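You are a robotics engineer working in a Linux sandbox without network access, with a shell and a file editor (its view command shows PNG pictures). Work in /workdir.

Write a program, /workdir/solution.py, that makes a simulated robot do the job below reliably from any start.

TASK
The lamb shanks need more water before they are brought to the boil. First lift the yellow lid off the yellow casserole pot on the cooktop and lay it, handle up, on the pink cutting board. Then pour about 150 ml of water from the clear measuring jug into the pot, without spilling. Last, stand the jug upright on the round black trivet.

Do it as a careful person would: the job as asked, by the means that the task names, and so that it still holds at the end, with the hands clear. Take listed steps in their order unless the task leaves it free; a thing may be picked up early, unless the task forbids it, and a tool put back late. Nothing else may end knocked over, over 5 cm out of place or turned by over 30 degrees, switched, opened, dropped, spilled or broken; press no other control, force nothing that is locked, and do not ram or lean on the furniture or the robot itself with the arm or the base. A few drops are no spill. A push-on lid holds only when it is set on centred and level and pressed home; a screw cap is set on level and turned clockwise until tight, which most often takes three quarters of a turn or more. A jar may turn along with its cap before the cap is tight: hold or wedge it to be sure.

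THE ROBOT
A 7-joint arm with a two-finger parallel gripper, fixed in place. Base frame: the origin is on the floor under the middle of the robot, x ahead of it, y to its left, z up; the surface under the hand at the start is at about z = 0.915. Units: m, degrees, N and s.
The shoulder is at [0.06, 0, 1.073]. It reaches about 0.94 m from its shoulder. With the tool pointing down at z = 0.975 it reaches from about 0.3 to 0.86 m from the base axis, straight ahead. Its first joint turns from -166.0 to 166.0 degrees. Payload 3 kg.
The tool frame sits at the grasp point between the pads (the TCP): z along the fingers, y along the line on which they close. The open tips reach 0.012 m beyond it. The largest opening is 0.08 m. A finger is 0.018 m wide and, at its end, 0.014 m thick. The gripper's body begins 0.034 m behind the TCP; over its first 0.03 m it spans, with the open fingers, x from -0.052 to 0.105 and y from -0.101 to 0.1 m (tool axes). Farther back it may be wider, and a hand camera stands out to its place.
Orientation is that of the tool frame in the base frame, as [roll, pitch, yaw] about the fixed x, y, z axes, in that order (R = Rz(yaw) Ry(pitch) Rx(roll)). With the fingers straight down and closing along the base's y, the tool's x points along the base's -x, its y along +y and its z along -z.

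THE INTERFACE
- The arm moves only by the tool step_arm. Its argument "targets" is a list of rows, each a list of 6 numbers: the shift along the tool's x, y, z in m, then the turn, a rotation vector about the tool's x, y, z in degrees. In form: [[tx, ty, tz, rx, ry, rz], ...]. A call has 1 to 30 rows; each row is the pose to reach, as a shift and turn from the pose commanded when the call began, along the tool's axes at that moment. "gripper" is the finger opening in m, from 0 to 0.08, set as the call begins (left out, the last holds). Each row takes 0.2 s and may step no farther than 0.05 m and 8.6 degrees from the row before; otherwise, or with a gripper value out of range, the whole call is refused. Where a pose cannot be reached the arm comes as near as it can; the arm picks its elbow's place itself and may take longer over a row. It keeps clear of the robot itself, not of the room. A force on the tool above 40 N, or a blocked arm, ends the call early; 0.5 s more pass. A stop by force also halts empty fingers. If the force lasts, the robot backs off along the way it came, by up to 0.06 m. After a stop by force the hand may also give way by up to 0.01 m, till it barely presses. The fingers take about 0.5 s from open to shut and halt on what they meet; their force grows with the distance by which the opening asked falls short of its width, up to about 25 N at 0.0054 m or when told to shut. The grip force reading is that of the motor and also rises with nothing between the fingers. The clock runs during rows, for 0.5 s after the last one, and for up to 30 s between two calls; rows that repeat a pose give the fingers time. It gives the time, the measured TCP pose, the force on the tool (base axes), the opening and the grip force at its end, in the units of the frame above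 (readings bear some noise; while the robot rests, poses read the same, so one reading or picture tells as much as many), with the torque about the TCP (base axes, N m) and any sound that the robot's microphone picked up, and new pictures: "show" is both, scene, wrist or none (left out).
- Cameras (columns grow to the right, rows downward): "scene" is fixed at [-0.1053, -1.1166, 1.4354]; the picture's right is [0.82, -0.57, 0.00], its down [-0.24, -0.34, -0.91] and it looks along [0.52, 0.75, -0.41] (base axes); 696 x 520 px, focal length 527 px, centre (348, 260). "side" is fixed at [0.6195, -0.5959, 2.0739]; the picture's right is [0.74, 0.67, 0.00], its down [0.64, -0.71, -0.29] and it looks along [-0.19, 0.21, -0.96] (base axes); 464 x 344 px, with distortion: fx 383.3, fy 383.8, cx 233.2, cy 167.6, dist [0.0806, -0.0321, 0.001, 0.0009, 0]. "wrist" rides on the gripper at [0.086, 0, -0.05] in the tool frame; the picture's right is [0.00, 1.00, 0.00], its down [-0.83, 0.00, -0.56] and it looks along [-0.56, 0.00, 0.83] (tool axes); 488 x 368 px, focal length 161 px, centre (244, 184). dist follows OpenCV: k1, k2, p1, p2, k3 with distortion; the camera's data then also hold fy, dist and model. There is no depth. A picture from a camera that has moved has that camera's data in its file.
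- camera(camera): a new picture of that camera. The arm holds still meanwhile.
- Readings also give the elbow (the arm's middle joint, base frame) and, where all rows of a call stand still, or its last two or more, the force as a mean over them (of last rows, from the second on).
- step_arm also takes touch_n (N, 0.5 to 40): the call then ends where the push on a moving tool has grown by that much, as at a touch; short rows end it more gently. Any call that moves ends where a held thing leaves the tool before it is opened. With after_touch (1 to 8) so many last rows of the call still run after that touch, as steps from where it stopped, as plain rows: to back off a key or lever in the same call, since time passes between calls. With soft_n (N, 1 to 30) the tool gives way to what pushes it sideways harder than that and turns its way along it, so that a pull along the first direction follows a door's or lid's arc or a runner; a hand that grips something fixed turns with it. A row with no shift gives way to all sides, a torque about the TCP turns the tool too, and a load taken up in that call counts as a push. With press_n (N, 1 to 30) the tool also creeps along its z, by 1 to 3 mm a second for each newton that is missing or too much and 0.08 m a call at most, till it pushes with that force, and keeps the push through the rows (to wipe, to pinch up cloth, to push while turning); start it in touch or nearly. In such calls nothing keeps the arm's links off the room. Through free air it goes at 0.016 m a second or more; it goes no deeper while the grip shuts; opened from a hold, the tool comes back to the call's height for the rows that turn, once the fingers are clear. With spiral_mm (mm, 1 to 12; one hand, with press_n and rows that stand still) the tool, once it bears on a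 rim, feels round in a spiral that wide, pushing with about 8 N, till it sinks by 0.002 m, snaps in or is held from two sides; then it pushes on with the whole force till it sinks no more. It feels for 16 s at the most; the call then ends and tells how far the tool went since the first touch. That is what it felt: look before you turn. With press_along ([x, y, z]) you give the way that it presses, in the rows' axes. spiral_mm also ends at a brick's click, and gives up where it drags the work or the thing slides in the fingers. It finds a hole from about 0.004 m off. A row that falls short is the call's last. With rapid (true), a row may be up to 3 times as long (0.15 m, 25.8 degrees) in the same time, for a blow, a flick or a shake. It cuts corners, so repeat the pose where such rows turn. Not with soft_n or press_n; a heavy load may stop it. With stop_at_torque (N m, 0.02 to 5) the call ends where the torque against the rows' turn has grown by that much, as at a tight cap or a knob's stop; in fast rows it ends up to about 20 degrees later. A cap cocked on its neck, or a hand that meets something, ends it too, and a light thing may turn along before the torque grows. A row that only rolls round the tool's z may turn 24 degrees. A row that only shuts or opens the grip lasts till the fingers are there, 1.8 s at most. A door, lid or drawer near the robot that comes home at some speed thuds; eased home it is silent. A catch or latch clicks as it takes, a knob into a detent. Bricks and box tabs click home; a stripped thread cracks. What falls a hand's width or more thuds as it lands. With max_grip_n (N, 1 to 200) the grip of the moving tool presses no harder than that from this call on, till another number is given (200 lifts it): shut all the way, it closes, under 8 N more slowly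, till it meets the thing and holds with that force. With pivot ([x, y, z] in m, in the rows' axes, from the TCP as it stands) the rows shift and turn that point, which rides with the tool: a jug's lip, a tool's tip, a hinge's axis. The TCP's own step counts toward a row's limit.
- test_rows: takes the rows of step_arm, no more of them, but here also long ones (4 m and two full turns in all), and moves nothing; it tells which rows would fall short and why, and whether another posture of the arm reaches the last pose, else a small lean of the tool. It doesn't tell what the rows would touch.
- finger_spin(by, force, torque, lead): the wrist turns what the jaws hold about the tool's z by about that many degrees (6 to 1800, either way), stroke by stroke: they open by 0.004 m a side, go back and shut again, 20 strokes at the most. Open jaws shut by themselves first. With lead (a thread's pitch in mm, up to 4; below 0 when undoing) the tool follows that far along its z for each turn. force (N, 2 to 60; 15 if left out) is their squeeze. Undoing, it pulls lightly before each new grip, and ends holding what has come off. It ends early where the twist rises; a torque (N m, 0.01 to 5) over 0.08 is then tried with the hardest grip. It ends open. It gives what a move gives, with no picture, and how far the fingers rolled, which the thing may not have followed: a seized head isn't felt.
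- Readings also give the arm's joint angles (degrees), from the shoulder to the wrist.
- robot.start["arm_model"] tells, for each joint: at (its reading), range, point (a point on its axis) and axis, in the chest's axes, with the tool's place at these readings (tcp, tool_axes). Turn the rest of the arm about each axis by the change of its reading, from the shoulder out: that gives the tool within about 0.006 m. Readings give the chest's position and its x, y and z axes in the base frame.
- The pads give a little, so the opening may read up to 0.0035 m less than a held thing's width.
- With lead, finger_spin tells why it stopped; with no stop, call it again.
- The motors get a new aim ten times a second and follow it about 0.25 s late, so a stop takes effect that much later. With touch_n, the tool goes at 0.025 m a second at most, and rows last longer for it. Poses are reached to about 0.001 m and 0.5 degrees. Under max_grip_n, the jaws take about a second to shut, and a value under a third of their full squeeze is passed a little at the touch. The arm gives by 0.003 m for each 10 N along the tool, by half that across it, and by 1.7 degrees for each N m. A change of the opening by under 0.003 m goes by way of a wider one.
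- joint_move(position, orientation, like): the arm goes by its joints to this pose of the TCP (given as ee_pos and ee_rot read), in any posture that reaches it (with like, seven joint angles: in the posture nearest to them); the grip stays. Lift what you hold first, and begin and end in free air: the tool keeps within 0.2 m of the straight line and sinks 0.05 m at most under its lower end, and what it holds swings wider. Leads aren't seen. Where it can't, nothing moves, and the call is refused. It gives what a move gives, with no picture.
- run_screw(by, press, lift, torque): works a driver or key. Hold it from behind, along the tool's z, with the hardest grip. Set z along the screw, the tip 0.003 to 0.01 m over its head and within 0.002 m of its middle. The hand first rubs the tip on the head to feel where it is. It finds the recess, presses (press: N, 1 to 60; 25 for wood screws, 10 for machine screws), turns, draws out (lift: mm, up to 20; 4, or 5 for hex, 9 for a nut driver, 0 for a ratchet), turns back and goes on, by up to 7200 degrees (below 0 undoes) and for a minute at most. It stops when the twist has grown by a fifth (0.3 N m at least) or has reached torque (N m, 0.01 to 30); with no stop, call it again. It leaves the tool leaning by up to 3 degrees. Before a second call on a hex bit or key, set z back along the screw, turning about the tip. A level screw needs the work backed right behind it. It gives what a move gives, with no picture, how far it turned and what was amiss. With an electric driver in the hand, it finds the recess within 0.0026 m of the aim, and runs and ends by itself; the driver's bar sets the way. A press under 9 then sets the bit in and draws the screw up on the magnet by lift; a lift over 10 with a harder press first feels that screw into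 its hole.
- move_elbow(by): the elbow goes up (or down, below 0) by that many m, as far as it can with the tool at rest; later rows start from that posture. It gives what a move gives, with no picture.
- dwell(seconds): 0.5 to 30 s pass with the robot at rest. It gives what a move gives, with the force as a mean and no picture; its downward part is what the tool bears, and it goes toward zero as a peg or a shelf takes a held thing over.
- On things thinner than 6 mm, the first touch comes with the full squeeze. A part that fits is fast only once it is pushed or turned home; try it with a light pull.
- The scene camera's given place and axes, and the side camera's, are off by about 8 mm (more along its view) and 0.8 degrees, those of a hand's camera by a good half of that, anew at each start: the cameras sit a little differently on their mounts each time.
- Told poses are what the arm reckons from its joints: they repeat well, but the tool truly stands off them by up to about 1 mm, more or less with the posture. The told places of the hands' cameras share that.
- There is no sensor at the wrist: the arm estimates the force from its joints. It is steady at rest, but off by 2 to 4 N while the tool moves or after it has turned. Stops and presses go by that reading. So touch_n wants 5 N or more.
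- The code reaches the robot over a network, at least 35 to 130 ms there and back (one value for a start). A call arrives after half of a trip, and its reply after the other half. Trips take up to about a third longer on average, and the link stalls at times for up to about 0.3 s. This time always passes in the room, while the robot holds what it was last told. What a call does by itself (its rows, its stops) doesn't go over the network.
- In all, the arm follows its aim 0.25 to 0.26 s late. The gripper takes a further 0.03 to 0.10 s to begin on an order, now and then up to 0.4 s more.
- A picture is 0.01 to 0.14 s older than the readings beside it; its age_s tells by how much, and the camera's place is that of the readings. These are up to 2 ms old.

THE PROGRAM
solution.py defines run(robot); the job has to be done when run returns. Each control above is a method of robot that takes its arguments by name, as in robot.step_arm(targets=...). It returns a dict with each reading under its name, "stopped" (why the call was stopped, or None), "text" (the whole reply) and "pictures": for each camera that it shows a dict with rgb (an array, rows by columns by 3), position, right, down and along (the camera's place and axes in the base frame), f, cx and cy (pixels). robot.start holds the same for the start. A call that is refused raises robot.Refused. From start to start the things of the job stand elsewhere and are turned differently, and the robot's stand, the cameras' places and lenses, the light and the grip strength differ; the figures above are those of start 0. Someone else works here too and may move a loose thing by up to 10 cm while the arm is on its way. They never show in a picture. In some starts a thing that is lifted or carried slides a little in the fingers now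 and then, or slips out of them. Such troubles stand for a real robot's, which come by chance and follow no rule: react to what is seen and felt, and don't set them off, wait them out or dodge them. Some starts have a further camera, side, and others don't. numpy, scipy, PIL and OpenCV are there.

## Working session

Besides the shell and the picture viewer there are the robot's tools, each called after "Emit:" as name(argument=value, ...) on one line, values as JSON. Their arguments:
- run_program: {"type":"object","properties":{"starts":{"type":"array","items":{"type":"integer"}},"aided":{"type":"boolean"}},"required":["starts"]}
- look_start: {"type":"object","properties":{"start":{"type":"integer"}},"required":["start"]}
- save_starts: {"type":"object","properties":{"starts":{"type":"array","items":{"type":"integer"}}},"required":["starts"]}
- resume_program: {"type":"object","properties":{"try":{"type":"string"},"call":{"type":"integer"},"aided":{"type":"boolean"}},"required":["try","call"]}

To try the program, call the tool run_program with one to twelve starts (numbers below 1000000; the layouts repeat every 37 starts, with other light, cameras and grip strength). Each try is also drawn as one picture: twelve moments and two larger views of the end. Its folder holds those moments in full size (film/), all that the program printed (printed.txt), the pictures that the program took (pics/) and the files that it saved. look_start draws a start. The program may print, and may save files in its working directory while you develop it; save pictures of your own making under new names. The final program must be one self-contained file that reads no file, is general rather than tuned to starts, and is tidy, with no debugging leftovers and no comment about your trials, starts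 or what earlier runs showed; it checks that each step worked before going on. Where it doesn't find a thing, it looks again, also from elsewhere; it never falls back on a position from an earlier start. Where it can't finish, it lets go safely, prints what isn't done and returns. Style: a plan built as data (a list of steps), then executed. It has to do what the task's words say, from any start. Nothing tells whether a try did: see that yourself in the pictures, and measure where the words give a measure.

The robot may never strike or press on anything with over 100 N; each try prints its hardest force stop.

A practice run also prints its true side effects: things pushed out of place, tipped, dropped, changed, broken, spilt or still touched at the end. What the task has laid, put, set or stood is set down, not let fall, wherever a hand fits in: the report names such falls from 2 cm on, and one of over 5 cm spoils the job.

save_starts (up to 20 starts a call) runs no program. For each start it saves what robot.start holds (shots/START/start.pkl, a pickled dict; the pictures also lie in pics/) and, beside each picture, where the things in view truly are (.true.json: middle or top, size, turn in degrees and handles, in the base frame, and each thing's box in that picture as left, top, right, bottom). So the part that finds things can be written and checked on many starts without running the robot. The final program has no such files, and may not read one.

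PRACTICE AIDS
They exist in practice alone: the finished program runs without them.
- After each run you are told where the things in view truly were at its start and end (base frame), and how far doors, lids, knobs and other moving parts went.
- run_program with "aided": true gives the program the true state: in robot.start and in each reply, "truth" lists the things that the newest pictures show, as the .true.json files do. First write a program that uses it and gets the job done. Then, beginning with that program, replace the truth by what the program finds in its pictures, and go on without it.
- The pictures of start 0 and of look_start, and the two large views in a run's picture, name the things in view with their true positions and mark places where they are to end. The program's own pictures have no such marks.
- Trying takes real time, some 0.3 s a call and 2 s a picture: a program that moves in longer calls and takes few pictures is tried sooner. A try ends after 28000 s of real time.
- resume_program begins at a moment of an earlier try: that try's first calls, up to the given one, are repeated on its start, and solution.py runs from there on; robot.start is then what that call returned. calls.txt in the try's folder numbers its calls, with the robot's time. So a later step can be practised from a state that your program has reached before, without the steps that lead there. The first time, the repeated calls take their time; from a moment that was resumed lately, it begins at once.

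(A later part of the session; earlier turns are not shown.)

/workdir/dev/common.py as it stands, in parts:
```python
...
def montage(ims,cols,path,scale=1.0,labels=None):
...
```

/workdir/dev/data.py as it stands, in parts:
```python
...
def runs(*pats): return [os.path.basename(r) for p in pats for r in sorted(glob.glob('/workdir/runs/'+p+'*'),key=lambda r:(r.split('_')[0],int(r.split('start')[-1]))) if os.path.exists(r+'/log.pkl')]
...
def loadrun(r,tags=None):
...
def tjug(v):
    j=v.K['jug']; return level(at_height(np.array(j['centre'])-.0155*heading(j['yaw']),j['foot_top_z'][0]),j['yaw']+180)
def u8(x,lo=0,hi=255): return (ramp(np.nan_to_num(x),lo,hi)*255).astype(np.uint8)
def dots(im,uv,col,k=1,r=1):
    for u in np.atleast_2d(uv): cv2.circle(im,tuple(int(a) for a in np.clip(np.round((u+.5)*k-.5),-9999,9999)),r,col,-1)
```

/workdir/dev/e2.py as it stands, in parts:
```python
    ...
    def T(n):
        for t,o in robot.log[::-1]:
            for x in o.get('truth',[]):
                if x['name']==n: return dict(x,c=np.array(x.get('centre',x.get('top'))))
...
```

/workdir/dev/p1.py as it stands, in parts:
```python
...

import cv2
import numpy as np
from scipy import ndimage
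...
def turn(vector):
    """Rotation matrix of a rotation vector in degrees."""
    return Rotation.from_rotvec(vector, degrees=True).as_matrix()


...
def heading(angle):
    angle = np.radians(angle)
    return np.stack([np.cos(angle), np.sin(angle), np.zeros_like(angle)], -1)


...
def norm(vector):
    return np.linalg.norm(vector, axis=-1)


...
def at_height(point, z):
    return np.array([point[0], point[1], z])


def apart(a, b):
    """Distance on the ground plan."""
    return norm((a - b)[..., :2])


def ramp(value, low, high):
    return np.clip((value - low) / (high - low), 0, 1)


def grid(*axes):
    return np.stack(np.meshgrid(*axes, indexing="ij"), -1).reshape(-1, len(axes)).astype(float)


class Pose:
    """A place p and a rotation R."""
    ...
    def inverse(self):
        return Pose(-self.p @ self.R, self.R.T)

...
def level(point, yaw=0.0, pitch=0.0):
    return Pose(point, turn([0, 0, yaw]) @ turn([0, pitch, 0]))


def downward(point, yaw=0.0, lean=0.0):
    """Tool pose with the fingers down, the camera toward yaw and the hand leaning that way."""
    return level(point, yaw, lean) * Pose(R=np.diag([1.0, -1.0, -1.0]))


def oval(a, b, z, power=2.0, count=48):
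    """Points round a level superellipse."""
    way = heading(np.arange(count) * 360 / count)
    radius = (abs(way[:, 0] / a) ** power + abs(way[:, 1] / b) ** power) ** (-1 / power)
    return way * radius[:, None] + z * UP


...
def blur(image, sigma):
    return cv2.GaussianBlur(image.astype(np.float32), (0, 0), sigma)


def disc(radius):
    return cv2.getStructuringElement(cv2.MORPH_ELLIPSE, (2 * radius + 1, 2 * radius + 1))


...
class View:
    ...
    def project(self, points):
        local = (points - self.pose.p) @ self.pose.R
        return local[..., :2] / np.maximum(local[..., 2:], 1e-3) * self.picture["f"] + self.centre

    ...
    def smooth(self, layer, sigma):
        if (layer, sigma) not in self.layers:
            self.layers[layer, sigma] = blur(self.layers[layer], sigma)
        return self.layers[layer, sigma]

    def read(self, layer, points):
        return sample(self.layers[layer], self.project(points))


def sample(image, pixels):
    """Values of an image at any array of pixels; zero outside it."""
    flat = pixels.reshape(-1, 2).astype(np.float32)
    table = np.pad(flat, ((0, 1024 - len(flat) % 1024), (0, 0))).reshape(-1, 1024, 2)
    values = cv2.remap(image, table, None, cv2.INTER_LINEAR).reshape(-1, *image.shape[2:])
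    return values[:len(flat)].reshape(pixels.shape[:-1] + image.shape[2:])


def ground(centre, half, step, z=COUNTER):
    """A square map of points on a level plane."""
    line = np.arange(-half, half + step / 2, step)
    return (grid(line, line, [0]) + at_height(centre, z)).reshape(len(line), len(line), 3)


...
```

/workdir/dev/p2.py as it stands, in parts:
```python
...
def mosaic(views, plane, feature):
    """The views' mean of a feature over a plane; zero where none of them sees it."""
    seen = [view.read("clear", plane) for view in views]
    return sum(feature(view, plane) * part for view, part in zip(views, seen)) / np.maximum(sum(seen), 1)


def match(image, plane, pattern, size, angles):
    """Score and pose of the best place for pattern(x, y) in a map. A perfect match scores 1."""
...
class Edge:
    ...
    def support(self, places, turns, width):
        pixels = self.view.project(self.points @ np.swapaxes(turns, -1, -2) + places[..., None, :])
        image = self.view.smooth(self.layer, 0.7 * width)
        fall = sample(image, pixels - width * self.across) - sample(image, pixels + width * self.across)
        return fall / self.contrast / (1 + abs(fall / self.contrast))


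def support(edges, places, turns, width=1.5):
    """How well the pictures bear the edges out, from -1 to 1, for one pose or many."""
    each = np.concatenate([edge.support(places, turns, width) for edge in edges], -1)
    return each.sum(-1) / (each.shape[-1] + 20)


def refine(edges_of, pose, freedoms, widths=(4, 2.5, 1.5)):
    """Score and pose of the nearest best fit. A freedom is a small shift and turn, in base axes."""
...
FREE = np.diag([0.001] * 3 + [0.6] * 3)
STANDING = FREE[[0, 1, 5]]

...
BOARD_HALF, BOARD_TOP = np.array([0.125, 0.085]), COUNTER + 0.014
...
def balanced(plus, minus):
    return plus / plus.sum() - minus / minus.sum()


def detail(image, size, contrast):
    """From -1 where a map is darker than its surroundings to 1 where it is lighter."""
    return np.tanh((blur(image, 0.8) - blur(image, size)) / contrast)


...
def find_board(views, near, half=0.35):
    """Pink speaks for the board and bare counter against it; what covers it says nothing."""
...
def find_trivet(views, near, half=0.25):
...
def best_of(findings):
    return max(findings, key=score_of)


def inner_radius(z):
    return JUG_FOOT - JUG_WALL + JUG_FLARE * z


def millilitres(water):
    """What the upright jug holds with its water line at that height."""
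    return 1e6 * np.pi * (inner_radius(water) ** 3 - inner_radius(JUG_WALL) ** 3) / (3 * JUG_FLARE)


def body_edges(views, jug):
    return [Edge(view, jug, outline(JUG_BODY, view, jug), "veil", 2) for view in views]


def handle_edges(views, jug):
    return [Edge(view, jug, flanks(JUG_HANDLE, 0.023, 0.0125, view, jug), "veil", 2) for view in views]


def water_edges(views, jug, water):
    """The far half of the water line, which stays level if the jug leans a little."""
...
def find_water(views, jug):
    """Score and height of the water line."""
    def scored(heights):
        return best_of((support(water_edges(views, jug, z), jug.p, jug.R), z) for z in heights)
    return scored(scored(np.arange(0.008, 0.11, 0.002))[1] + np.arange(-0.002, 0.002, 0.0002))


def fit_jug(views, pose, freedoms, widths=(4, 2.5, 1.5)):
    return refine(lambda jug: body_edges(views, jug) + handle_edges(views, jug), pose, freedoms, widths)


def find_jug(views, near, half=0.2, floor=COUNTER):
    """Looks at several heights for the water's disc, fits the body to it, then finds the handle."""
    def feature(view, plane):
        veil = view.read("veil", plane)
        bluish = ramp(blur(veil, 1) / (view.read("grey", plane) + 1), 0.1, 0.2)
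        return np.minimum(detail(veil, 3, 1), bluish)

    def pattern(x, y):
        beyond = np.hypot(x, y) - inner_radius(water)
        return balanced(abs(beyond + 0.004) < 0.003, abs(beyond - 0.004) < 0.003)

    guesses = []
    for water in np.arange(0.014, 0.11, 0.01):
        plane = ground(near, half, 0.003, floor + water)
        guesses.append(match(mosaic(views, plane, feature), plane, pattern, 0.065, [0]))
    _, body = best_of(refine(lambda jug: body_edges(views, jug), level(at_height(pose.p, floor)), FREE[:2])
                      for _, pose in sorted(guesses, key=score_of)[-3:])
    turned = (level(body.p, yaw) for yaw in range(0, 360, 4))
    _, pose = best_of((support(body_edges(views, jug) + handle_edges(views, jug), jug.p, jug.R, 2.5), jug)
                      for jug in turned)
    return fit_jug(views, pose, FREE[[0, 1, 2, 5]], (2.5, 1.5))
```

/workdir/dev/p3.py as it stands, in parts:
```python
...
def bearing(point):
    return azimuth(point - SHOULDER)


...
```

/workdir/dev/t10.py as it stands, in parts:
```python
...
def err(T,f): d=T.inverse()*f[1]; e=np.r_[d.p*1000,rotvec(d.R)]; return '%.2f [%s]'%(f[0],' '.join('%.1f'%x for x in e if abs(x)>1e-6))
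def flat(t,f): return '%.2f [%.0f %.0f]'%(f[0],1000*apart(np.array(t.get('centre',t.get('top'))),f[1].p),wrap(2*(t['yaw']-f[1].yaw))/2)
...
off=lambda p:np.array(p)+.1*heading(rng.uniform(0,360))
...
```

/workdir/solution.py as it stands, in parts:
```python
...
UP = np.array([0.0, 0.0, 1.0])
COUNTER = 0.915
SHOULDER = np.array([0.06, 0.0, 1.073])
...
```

```bash
cd /workdir/dev && cat > t12.py <<'E'
from t10 import *
def feature(view, plane):
    veil = view.read("veil", plane)
    bluish = ramp(blur(veil, 1) / (view.read("grey", plane) + 1), 0.1, 0.2)
    return np.minimum(detail(veil, 3, 1), bluish)
def pattern(x, y):
    beyond = np.hypot(x, y) - inner_radius(water)
    return balanced(abs(beyond + 0.004) < 0.003, abs(beyond - 0.004) < 0.003)
ims=[]
for r in runs('013'):
    S=loadrun(r,['survey']); K=S[-1].K; mid=SHOULDER+.6*heading(bearing(np.array(K['board']['centre']))-15); J=tjug(S[-1]); o=[]
    for water in np.arange(0.014, 0.11, 0.01):
        plane = ground(mid, .6, 0.003, COUNTER + water); M=mosaic(S, plane, feature)
        g=match(M, plane, pattern, 0.065, [0]); o.append('%.2f%s'%(g[0],'*' if apart(g[1].p,J.p)<.02 else ' '))
        if abs(water-.044)<.001: ims.append(u8(M,-1,1))
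    print(r,*o)
montage(ims[:4],4,'/tmp/m.png')
E
python3 t12.py
```

```text
013_start2 0.30* 0.29  0.29  0.35* 0.35* 0.31* 0.27  0.24  0.26  0.28 
013_start7 0.31  0.33  0.26  0.29* 0.28  0.29  0.28  0.24  0.23  0.26 
013_start12 0.33  0.35  0.29  0.33* 0.25  0.25  0.21  0.24  0.22  0.23 
013_start15 0.29  0.32  0.29  0.30* 0.28  0.26  0.22  0.22  0.24  0.23 
013_start19 0.32  0.34  0.28  0.27* 0.25  0.25  0.21  0.21  0.23  0.25 
013_start21 0.30  0.35  0.28  0.23  0.24  0.25  0.27  0.23  0.23  0.22 
013_start26 0.30  0.31  0.32  0.39* 0.31* 0.28  0.26  0.23  0.23  0.23 
013_start28 0.32  0.31  0.25  0.25* 0.25  0.26  0.23  0.23  0.24  0.25 
013_start30 0.35  0.31  0.31  0.29  0.31* 0.30* 0.26  0.26  0.25  0.24 
013_start33 0.32  0.30  0.34  0.29  0.29  0.28  0.26  0.24  0.25  0.23 
013_start34 0.34  0.33  0.26  0.30* 0.32* 0.25* 0.23  0.26  0.29  0.28 
013_start36 0.33  0.31  0.29  0.34* 0.24  0.25  0.24  0.27  0.29  0.28 
```

```bash
cd /workdir/dev && cat > t12.py <<'E'
from t10 import *
def feature(view, plane):
    veil = blur(view.read("veil", plane),1); grey=blur(view.read("grey", plane),1)
    return ramp(veil / (grey + 10), 0.12, 0.2)*ramp(grey,35,55)*ramp(grey,170,130)
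def pattern(x, y):
    beyond = np.hypot(x, y)
    return balanced(beyond<.046, abs(beyond - 0.075) < 0.012)
ims=[]
for r in runs('013'):
    S=loadrun(r,['survey']); K=S[-1].K; mid=SHOULDER+.6*heading(bearing(np.array(K['board']['centre']))-15); J=tjug(S[-1]); o=[]
    plane = ground(mid, .6, 0.003, COUNTER + .02); M=mosaic(S, plane, feature); ims.append(u8(M,0,1))
    for k in range(4):
        g=match(M, plane, pattern, 0.09, [0]); M[apart(plane,g[1].p)<.06]*=0
        s,b=refine(lambda jug: body_edges(S, jug), level(at_height(g[1].p, COUNTER)), FREE[:2]); w=find_water(S,b)
        o.append('%.2f/%.2f/%.2f%s'%(g[0],s,w[0],'*%2.0f'%(1000*apart(g[1].p,J.p)) if apart(b.p,J.p)<.005 else '   '))
    print(r,*o)
montage([ims[i] for i in (1,5,7,9)],4,'/tmp/m.png')
E
python3 t12.py
```

```text
013_start2 0.37/0.62/0.59* 4 0.32/0.30/0.28    0.28/0.03/0.10    0.25/0.17/0.15   
013_start7 0.32/0.60/0.63* 1 0.27/0.33/0.29    0.26/0.37/0.20    0.24/0.21/0.21   
013_start12 0.29/0.65/0.61* 3 0.24/0.27/0.25    0.21/0.15/0.44    0.18/0.16/0.42   
013_start15 0.26/0.56/0.47* 6 0.26/0.06/0.23    0.22/0.24/0.46    0.21/0.11/0.17   
013_start19 0.25/0.60/0.62* 3 0.23/0.06/0.16    0.22/0.09/0.33    0.17/0.40/0.46   
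013_start21 0.34/0.66/0.56* 3 0.25/0.12/0.26    0.19/0.26/0.33    0.20/0.00/0.26   
013_start26 0.33/0.64/0.63* 8 0.19/0.30/0.36    0.19/0.28/0.40    0.15/0.08/0.04   
013_start28 0.32/0.11/0.31    0.25/0.30/0.10    0.24/0.64/0.57* 6 0.23/0.16/0.39   
013_start30 0.26/0.31/0.38    0.26/0.57/0.38* 8 0.25/0.03/0.18    0.32/0.24/0.21   
013_start33 0.26/0.61/0.45*13 0.23/0.34/0.38    0.18/0.12/0.09    0.17/0.25/0.36   
013_start34 0.33/0.70/0.52* 1 0.23/0.39/0.24    0.19/0.15/0.30    0.19/0.07/0.24   
013_start36 0.24/0.65/0.62* 5 0.24/0.08/0.22    0.20/0.03/0.19    0.21/0.12/0.22   
```

View /tmp/m.png

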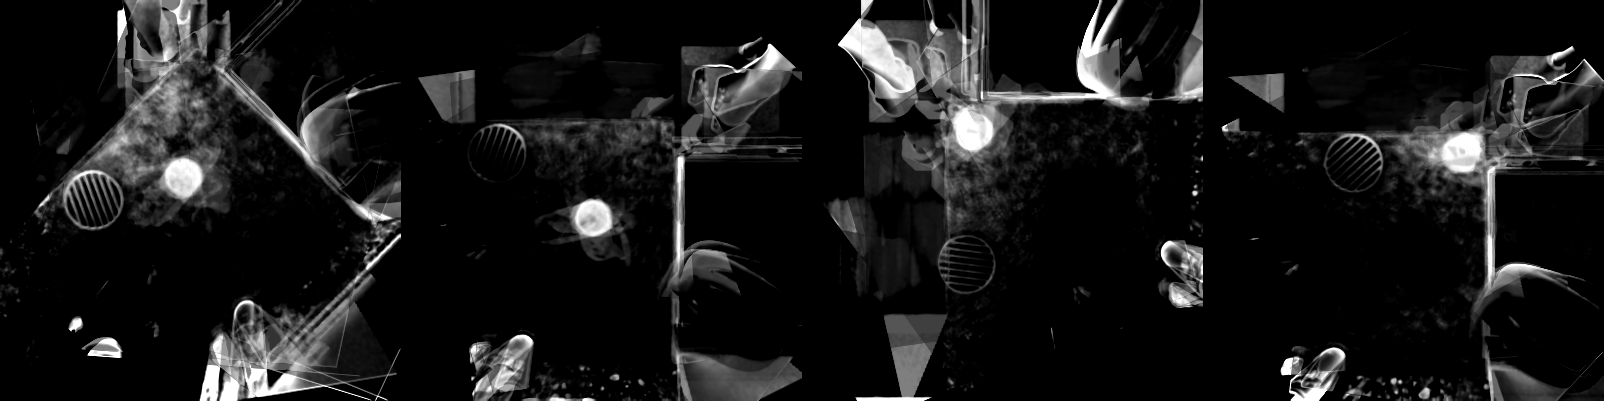

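```bash
cd /workdir/dev && python3 - <<'E'
s=open('p2.py').read()
i=s.index('def find_jug')
s=s[:i]+'''def find_jug(views, near, half=0.2, floor=COUNTER):
    """Fits the body to each bluish round patch within reach, then turns the best to fit the handle."""
    def feature(view, plane):
        veil, grey = blur(view.read("veil", plane), 1), blur(view.read("grey", plane), 1)
        return ramp(veil / (grey + 10), 0.12, 0.23) * ramp(grey, 35, 55) * ramp(grey, 170, 130)

    def pattern(x, y):
        return balanced(np.hypot(x, y) < 0.046, abs(np.hypot(x, y) - 0.075) < 0.012)

    plane, bodies = ground(near, half, 0.003, floor + 0.02), []
    bluish = mosaic(views, plane, feature) * (apart(plane, SHOULDER) > 0.2) * (apart(plane, SHOULDER) < 0.95)
    for _ in range(6):
        _, patch = match(bluish, plane, pattern, 0.09, [0])
        bluish[apart(plane, patch.p) < 0.05] *= 0.3
        bodies.append(refine(lambda jug: body_edges(views, jug), level(at_height(patch.p, floor)),
                             FREE[:2], (6, 4, 2.5, 1.5)))
    turned = (level(best_of(bodies)[1].p, yaw) for yaw in range(0, 360, 4))
    _, pose = best_of((support(body_edges(views, jug) + handle_edges(views, jug), jug.p, jug.R, 2.5), jug)
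                      for jug in turned)
    return fit_jug(views, pose, UPRIGHT, (2.5, 1.5))


class Room:
    """How far each spot round a place lies from anything that stands on the counter.

    Bare counter is where two views show the same grain on the counter's plane.
    """

    STEP = 0.004

    def __init__(self, views, centre, flat_things):
        plane = ground(centre, 0.36, self.STEP)
        grains = [detail(view.read("grey", plane), 3, 6) * (view.read("clear", plane) > 0.9) for view in views]
        alike = [blur(a * b, 3) / np.sqrt(blur(a * a, 3) * blur(b * b, 3) + 0.002)
                 for i, a in enumerate(grains) for b in grains[:i]]
        bare = np.sort(alike, 0)[-3:].mean(0) > 0.6
        bare &= mosaic(views, plane, lambda view, points: view.read("enamel", points)) < 8
        self.corner, self.bare = plane[0, 0], bare.astype(np.uint8)
        for points in flat_things:
            cv2.fillConvexPoly(self.bare, cv2.convexHull(self.cells(points).astype(np.int32)), 1)
        self.bare = cv2.morphologyEx(self.bare, cv2.MORPH_CLOSE, disc(4))
        self.gaps = np.float32(ndimage.distance_transform_edt(self.bare, self.STEP)
                               - ndimage.distance_transform_edt(1 - self.bare, self.STEP))
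        self.alike = np.sort(alike, 0)[-3:].mean(0)

    def cells(self, points):
        return (points - self.corner)[..., 1::-1] / self.STEP

    def gap(self, points):
        return sample(self.gaps, self.cells(points))


'''
s=s.replace("STANDING = FREE[[0, 1, 5]]","UPRIGHT = FREE[[0, 1, 2, 5]]")
open('p2.py','w').write(s)
E
cat > t13.py <<'E'
from t10 import *
for r in runs('013','010','007'):
    V=loadrun(r); G=lambda t:[v for v in V if v.tag==t]; S=G('survey'); K=S[-1].K; mid=SHOULDER+.6*heading(bearing(np.array(K['board']['centre']))-15)
    J=tjug(S[-1]); print(r,err(J,find_jug(S,mid,.6)),err(J,find_jug(G('jugview')[:3],off(J.p))) if G('jugview') else '')
ims=[]
for r in runs('013'):
    S=loadrun(r,['survey']); K=S[-1].K; b=find_board(S,K['board']['centre'])[1]
    R=Room(S,b.p,[b(oval(*BOARD_HALF,0,8))]); im=np.dstack([u8(R.alike,0,1)]*3)
    cv2.drawContours(im,cv2.findContours(R.bare,cv2.RETR_LIST,cv2.CHAIN_APPROX_NONE)[0],-1,(255,0,0))
    pot=K['pot']; W=level(pot['centre'],pot['yaw']+105)*Pose([-.671,.116,0])
    for P in ([[.93,-.25,0],[.93,-1.2,0]],[[.17,-.25,0],[.93,-.25,0]],oval(.04,.04,0)+[.865,-.72,0]): cv2.polylines(im,[R.cells(W(P)).astype(np.int32)],False,(0,255,0))
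    ims.append(im)
montage(ims,6,'/tmp/m.png',1.6)
E
python3 t13.py
```

```text
013_start2 0.61 [-1.2 0.8 0.3 0.8] 0.58 [-0.8 1.0 0.8 0.0]
013_start7 0.66 [-0.6 -1.1 2.6 -0.6] 0.70 [-0.7 -0.9 1.0 -0.6]
013_start12 0.52 [-1.3 0.4 1.9 0.4] 0.56 [-0.5 -0.1 -0.6 0.2]
013_start15 0.59 [-0.6 -0.2 0.9 -0.9] 0.51 [-1.0 -0.2 1.0 -0.7]
013_start19 0.53 [-0.3 -0.0 1.0 -0.7] 0.54 [-0.0 0.4 1.2 0.9]
013_start21 0.70 [-0.7 -0.5 2.3 0.1] 0.60 [-1.0 -1.0 1.3 -0.1]
013_start26 0.57 [-1.4 -0.8 2.9 -1.9] 0.61 [-1.7 -0.1 0.7 0.8]
013_start28 0.64 [-0.9 0.1 2.6 -2.2] 0.60 [-2.0 0.5 1.6 0.7]
013_start30 0.61 [-1.2 -0.5 1.6 0.3] 0.51 [-0.9 -1.1 1.1 0.1]
013_start33 0.59 [-0.2 -0.5 1.3 0.1] 0.55 [0.2 -0.4 0.8 0.1]
013_start34 0.71 [-0.3 -0.3 2.2 -0.1] 0.73 [-0.8 0.1 0.5 0.4]
013_start36 0.65 [-1.5 -0.4 1.6 -0.1] 0.58 [-1.8 0.1 0.6 0.1]
010_start2 0.54 [-681.1 -353.3 5.5 -39.7] 0.64 [-0.4 -0.0 3.1 0.2]
010_start3 0.66 [-3.5 -0.7 0.1 -1.0] 0.11 [54.6 -85.0 -0.9 176.6]
010_start4 0.70 [-1.6 -0.3 0.5 -0.8] 0.62 [-1.1 -0.1 0.6 -0.9]
010_start5 0.59 [-0.2 -1.3 -0.0 0.5] 0.60 [-1.8 -1.0 -0.2 0.6]
010_start7 0.70 [-1.8 0.6 0.4 0.0] 0.65 [-1.2 -0.1 0.9 -0.1]
010_start9 0.62 [-1.5 1.3 3.2 0.8] 0.65 [-0.9 1.1 2.6 -0.4]
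010_start10 0.67 [-2.2 1.3 0.5 0.3] 0.67 [-1.3 1.6 1.6 -0.0]
010_start14 0.68 [0.6 1.3 1.7 0.2] 
010_start19 0.63 [-0.6 -0.7 3.4 0.4] 0.18 [-104.0 -27.5 3.2 80.6]
010_start24 0.65 [-3.0 -0.8 1.9 0.4] 0.61 [-3.0 -0.3 1.3 -0.4]
010_start30 0.51 [0.1 -0.4 2.6 64.6] 
010_start34 0.75 [-0.6 0.4 0.7 0.6] 0.68 [-0.2 -0.2 -0.3 0.7]
007_start1 0.66 [-0.4 -0.0 3.0 0.4] 0.64 [0.1 -0.4 2.7 0.2]
007_start2 0.47 [-682.6 -364.4 3.3 -43.2] 
007_start14 0.68 [0.4 1.0 1.9 0.1] 
007_start16 0.63 [-1.0 0.6 1.3 0.5] 0.63 [-1.6 1.1 2.1 -0.1]
```

View /tmp/m.png

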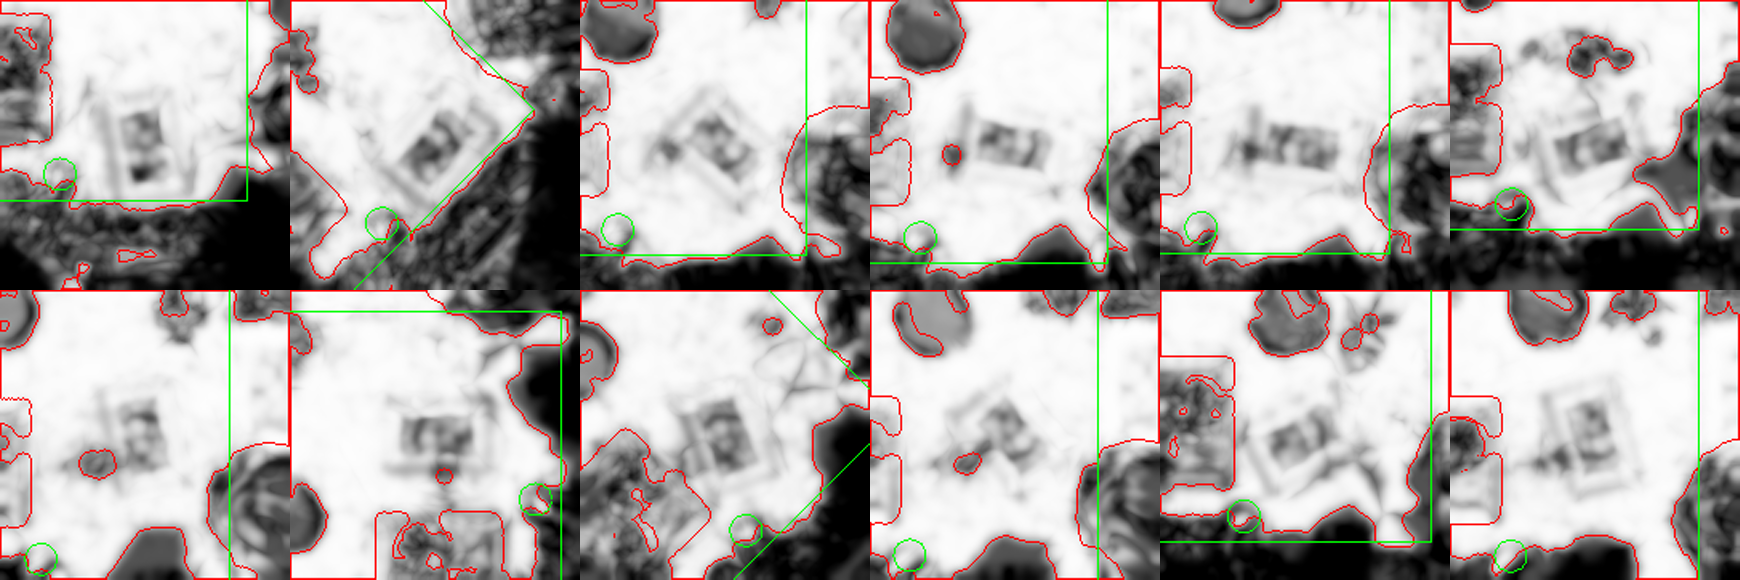

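```bash
cd /workdir/dev && python3 - <<'E'
s=open('p2.py').read()
s=s.replace('''def find_jug(views, near, half=0.2, floor=COUNTER):
    """Fits the body to each bluish round patch within reach, then turns the best to fit the handle."""
    def feature(view, plane):
        veil, grey = blur(view.read("veil", plane), 1), blur(view.read("grey", plane), 1)
        return ramp(veil / (grey + 10), 0.12, 0.23) * ramp(grey, 35, 55) * ramp(grey, 170, 130)

''','''def glassy(view, plane):
    """Glass lays a bluish veil over the dark, reddish counter."""
    veil, grey = blur(view.read("veil", plane), 1), blur(view.read("grey", plane), 1)
    return ramp(veil / (grey + 10), 0.12, 0.23) * ramp(grey, 35, 55) * ramp(grey, 170, 130)


def find_jug(views, near, half=0.2, floor=COUNTER):
    """Fits the body to each round glassy patch within reach, then turns the best to fit the handle."""
''').replace("bluish = mosaic(views, plane, feature)","bluish = mosaic(views, plane, glassy)")
i=s.index('class Room')
s=s[:i]+'''class Room:
    """How far each spot round the board lies from anything that stands on the counter.

    Bare counter is where the views show the same grain on the counter's plane.
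    """

    STEP = 0.004

    def __init__(self, views, board):
        plane = ground(board.p, 0.36, self.STEP)
        greys = [view.read("grey", plane) for view in views]
        grains = [detail(grey, 3, 6) for grey in greys]
        shown = [ramp(blur(view.read("clear", plane) * (grey < 150), 3), 0.5, 1)
                 for view, grey in zip(views, greys)]
        agreed, compared = 0, 0.002
        for i, j in combinations(range(len(views)), 2):
            a, b = grains[i], grains[j]
            weight = shown[i] * shown[j] * apart(views[i].pose.p, views[j].pose.p)
            agreed += weight * blur(a * b, 3) / np.sqrt(blur(a * a, 3) * blur(b * b, 3) + 0.002)
            compared += weight
        warm = mosaic(views, plane, lambda view, points: np.float32(view.read("enamel", points) > 8))
        bare = np.uint8((agreed > 0.65 * compared) & (warm < 0.8) & (mosaic(views, plane, glassy) < 0.4))
        self.corner = plane[0, 0]
        cv2.fillConvexPoly(bare, self.cells(board(oval(*BOARD_HALF, 0, 10))).astype(np.int32), 1)
        bare = cv2.morphologyEx(bare, cv2.MORPH_OPEN, disc(2))
        bare = cv2.morphologyEx(bare, cv2.MORPH_CLOSE, disc(6))
        self.gaps = np.float32(ndimage.distance_transform_edt(bare, self.STEP)
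                               - ndimage.distance_transform_edt(1 - bare, self.STEP))

    def cells(self, points):
        return (points - self.corner)[..., 1::-1] / self.STEP

    def gap(self, points):
        return sample(self.gaps, self.cells(points))


'''
open('p2.py','w').write(s)
s=open('p1.py').read().replace("import cv2\n","from itertools import combinations, product\n\nimport cv2\n",1); open('p1.py','w').write(s)
s=open('t13.py').read()
s="from t10 import *\n"+s[s.index("ims=[]"):]
s=s.replace("R=Room(S,b.p,[b(oval(*BOARD_HALF,0,8))]); im=np.dstack([u8(R.alike,0,1)]*3)","R=Room(S,b); R.bare=np.uint8(R.gaps>0); im=np.dstack([u8(mosaic(S,ground(b.p,.36,.004),lambda v,p:v.read('grey',p)),0,180)]*3)")
open('t13.py','w').write(s)
E
python3 t13.py
```

```text
(no output)
```

View /tmp/m.png

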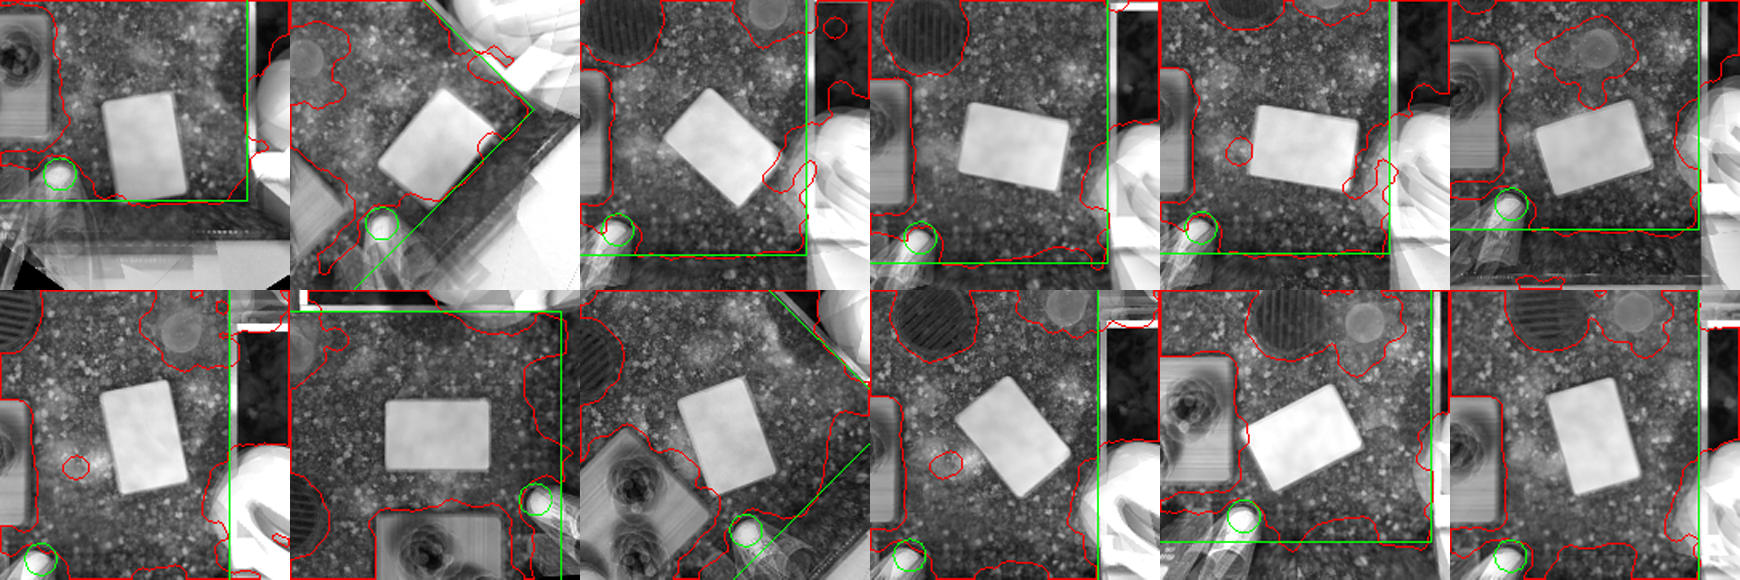

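```bash
cd /workdir
cd dev && python3 - <<'E'
s=open('p2.py').read()
s=s.replace("cv2.fillConvexPoly(bare, self.cells(board(oval(*BOARD_HALF, 0, 10))).astype(np.int32), 1)","bare[(abs(board.inverse()(plane)[..., :2]) < BOARD_HALF + self.STEP).all(-1)] = 1")
s=s.replace('''        bare = cv2.morphologyEx(bare, cv2.MORPH_CLOSE, disc(6))
''','''        blots, _ = ndimage.label(1 - cv2.morphologyEx(bare, cv2.MORPH_CLOSE, disc(6)))
        bare = (blots == 0) | (np.bincount(blots.ravel())[blots] * self.STEP ** 2 < self.GLARE_AREA)
''').replace("distance_transform_edt(1 - bare,","distance_transform_edt(~bare,").replace("    STEP = 0.004\n","    STEP, GLARE_AREA = 0.004, 0.005\n")
s=s.replace('''class Room:''','''def fit_held_jug(view, jug):
    """A jug pinched by its wall can slide down, swing about the pads and turn about its own axis."""
    tool = view.tool
    shifted = (tool * Pose(R=turn([0, angle, 0])) * tool.inverse() * jug * Pose(-slide * UP)
               for slide, angle in grid(np.arange(-0.006, 0.035, 0.006), range(-18, 19, 3)))
    _, pose = best_of((support(body_edges([view], guess) + handle_edges([view], guess), guess.p, guess.R, 4), guess)
                      for guess in shifted)
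    pivots = [np.r_[np.radians(np.cross(axis, pose.p - tool.p)), axis] for axis in 0.4 * tool.R.T[:2]]
    axis = pose.R[:, 2]
    return fit_jug([view], pose, np.array(pivots + [np.r_[0.001 * axis, 0, 0, 0], np.r_[0, 0, 0, 0.6 * axis]]))


class Room:''')
open('p2.py','w').write(s)
E
cat > t14.py <<'E'
from t10 import *
for r in ['010_start%d'%i for i in (5,9,10,24,34,4,7)]+['007_start1','007_start16']:
    V=loadrun(r,['juglift','stage','pretilt','over','after','stage2','trivpre','trivover']); v=V[0]
    side=1 if v.tool.inverse()(v.K['jug']['centre'])[1]>0 else -1
    g=180-32*side; G=Pose(0.0572*heading(g)+0.1235*UP,turn(4*heading(g+90)))*downward((0,0,0),g+90*side); o=[]
    for v in V:
        s,j=fit_held_jug(v,v.tool*G.inverse()); t=v.K['jug']
        e=1000*(j([-.0155,0,.0725])-t['centre']); x='%s %.2f %.0fmm %.1f'%(v.tag[-5:],s,norm(e),j.tilt-t['tilt'])
        if j.tilt<15: w=find_water([v],j); x+=' W%.2f %.0f'%(w[0],millilitres(w[1]))
        if v.tag.startswith('triv'): x+=' T'+flat(v.K['trivet'],find_trivet([v],off(v.K['trivet'].get('top',v.K['trivet'].get('centre')))))
        o.append(x)
    print(r,' | '.join(o))
E
python3 t14.py
```

```text
010_start5 glift 0.09 80mm 16.7 | stage 0.06 77mm 18.1 | etilt 0.10 89mm 5.7 | over 0.08 75mm -8.9 | after 0.10 77mm -8.2 | tage2 0.08 80mm 20.2 | ivpre 0.10 82mm 14.7 W0.08 791 T0.58 [3 -1] | vover 0.11 82mm 20.4 T0.37 [3 -1]
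010_start9 glift 0.18 78mm 12.4 W0.24 683 | stage 0.17 90mm 8.8 W0.10 90 | etilt 0.10 77mm -8.1 | over 0.09 83mm 0.4 | after 0.12 85mm 4.9 | tage2 0.12 74mm 19.0 | ivpre 0.19 77mm 13.4 W0.16 749 T0.21 [37 0] | vover 0.14 76mm 14.4 T0.36 [4 0]
010_start10 glift 0.22 74mm 14.2 | stage 0.05 84mm 19.4 | etilt 0.08 84mm 8.2 | over 0.08 76mm -10.2 | after 0.09 77mm -10.5 | tage2 0.06 86mm 14.7 | ivpre 0.18 93mm 18.6 T0.29 [3 -1] | vover 0.06 88mm 19.6 T0.31 [5 3]
010_start24 glift 0.12 78mm 12.2 W0.17 647 | stage 0.11 73mm 5.0 W0.18 162 | etilt 0.10 78mm -19.6 | over 0.09 83mm 4.3 | after 0.11 89mm 7.4 | tage2 0.22 74mm 6.8 W0.22 21 | ivpre 0.12 77mm 12.2 T0.32 [2 -1] | vover 0.15 75mm 10.1 W0.19 784 T0.33 [3 -1]
010_start34 glift 0.20 84mm 22.8 | stage 0.08 78mm 15.7 | etilt 0.05 86mm 8.5 | over 0.11 86mm -3.3 | after 0.04 85mm 4.5 | tage2 0.04 83mm 15.6 | ivpre 0.10 80mm 20.4 T0.64 [1 -2] | vover 0.16 78mm 15.0 T0.41 [2 2]
010_start4 glift 0.09 84mm 19.6 | stage 0.05 85mm 20.8 | etilt 0.09 83mm 5.1 | over 0.09 78mm -8.4 | after 0.09 80mm -6.5 | tage2 0.04 85mm 21.0 | ivpre 0.14 84mm 13.8 W0.15 21 T0.63 [2 -1] | vover 0.23 90mm 11.0 W0.07 639 T0.45 [4 -1]
010_start7 glift 0.15 79mm 14.2 W0.27 859 | stage 0.07 80mm 20.5 | etilt 0.10 88mm 5.1 | over 0.15 79mm -9.1 | after 0.09 78mm -7.2 | tage2 0.08 79mm 22.6 | ivpre 0.14 81mm 21.6 T0.63 [1 0] | vover 0.15 80mm 8.8 W0.10 738 T0.48 [3 0]
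007_start1 glift 0.10 85mm 14.0 W0.22 593 | stage 0.06 79mm 12.8 W0.17 138 | etilt 0.10 85mm 6.7 | over 0.08 82mm -18.2 | after 0.06 81mm -6.4 | tage2 0.07 84mm 18.2 | ivpre 0.14 80mm 12.6 W0.26 513 T0.37 [3 -1] | vover 0.08 89mm 19.4 T0.30 [4 -1]
007_start16 glift 0.09 77mm 14.4 W0.19 189 | stage 0.06 81mm 24.3 | etilt 0.11 79mm -15.4 | over 0.09 78mm -7.4 | after 0.10 79mm -6.7 | tage2 0.08 79mm 20.8 | ivpre 0.12 90mm 5.5 W0.24 547 T0.34 [3 -2] | vover 0.11 78mm 22.9 T0.28 [60 2]
```

```bash
cd /workdir/dev && sed -i 's/\[1\]>0 else -1/[1]<0 else -1/' t14.py && sed -i "s/if v.tag.startswith('triv')/if 0/" t14.py && python3 t14.py
```

```text
010_start5 glift 0.56 3mm 0.1 W0.18 647 | stage 0.56 3mm -0.7 W0.41 283 | etilt 0.52 7mm -1.2 | over 0.58 3mm -0.8 | after 0.59 2mm -0.8 | tage2 0.55 3mm 0.3 W0.50 147 | ivpre 0.55 5mm 1.0 W0.34 129 | vover 0.52 4mm 1.0 W0.46 152
010_start9 glift 0.50 7mm 0.6 W0.47 269 | stage 0.54 6mm 1.3 W0.44 309 | etilt 0.55 7mm 2.8 | over 0.30 10mm -1.6 | after 0.30 10mm -0.6 | tage2 0.55 5mm 2.1 W0.33 152 | ivpre 0.56 10mm 0.9 W0.28 125 | vover 0.50 6mm 1.2 W0.23 141
010_start10 glift 0.51 4mm 0.0 W0.22 292 | stage 0.57 9mm 0.3 W0.34 473 | etilt 0.55 3mm 0.7 | over 0.52 1mm 0.2 | after 0.51 2mm -0.4 | tage2 0.55 6mm 0.3 W0.48 128 | ivpre 0.52 3mm 2.1 W0.32 155 | vover 0.51 3mm 0.7 W0.35 132
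010_start24 glift 0.53 4mm 1.9 W0.46 314 | stage 0.62 2mm 0.1 W0.50 311 | etilt 0.62 2mm 0.7 | over 0.34 3mm -1.6 | after 0.33 2mm -1.0 | tage2 0.58 3mm -0.4 W0.53 195 | ivpre 0.59 2mm -1.1 W0.47 181 | vover 0.61 3mm 0.7 W0.37 146
010_start34 glift 0.44 25mm 1.7 W0.48 463 | stage 0.55 3mm 1.4 W0.33 433 | etilt 0.49 28mm -2.6 | over 0.47 4mm -3.0 | after 0.50 3mm -3.1 | tage2 0.54 7mm 1.9 W0.52 84 | ivpre 0.56 4mm 1.1 W0.32 115 | vover 0.52 4mm 1.0 W0.46 121
010_start4 glift 0.60 1mm -0.1 W0.46 292 | stage 0.54 3mm 0.8 W0.36 490 | etilt 0.48 3mm 0.9 | over 0.57 1mm -0.2 | after 0.56 1mm 0.2 | tage2 0.51 3mm 1.5 W0.49 126 | ivpre 0.50 2mm 1.7 W0.47 131 | vover 0.49 3mm 2.0 W0.46 137
010_start7 glift 0.48 2mm 1.2 W0.39 289 | stage 0.52 4mm 1.6 W0.36 317 | etilt 0.54 11mm -0.4 | over 0.56 1mm -0.5 | after 0.52 1mm -0.2 | tage2 0.53 4mm 1.8 W0.31 135 | ivpre 0.51 2mm 1.8 W0.31 135 | vover 0.51 5mm 2.2 W0.25 144
007_start1 glift 0.58 3mm 2.4 W0.36 289 | stage 0.55 3mm -0.3 W0.32 289 | etilt 0.46 29mm -2.1 | over 0.47 11mm -2.2 | after 0.38 27mm -3.3 | tage2 0.60 3mm -1.7 W0.49 112 | ivpre 0.49 1mm 0.2 W0.36 126 | vover 0.51 1mm 0.0 W0.35 122
007_start16 glift 0.63 1mm 0.2 W0.29 305 | stage 0.53 1mm 1.3 W0.35 284 | etilt 0.49 2mm -1.3 | over 0.55 2mm -0.7 | after 0.54 2mm -0.8 | tage2 0.55 1mm 1.2 W0.47 141 | ivpre 0.54 2mm 1.0 W0.47 131 | vover 0.48 1mm 1.0 W0.44 123
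```

```bash
cd /workdir/dev && cat > t15.py <<'E'
from t10 import *
ims=[]
for r,tag in (('010_start9','stage'),('010_start10','stage'),('010_start34','stage'),('010_start34','stage2'),('010_start24','stage'),('010_start34','juglift')):
    v=loadrun(r,[tag])[0]
    side=1 if v.tool.inverse()(v.K['jug']['centre'])[1]<0 else -1
    g=180-32*side; G=Pose(0.0572*heading(g)+0.1235*UP,turn(4*heading(g+90)))*downward((0,0,0),g+90*side); o=[]
    j0=v.tool*G.inverse(); j0=j0+(v.K['jug']['centre']-j0([-.0145,0,.0725]))
    s,j=fit_held_jug(v,v.tool*G.inverse())
    im=cv2.resize(np.dstack([u8(v.smooth('veil',1),0,45)]*3),None,fx=2,fy=2)
    for p,col in ((j0,(0,255,0)),(j,(255,0,0))):
        for e in body_edges([v],p)+handle_edges([v],p)+water_edges([v],p,.0437 if tag!='stage2' else .024): dots(im,v.project(p(e.points)),col,2)
    ims.append(im[170:690,310:950] if side<0 else im[170:690,20:660])
montage(ims,3,'/tmp/m.png')
E
python3 t15.py
```

```text
(no output)
```

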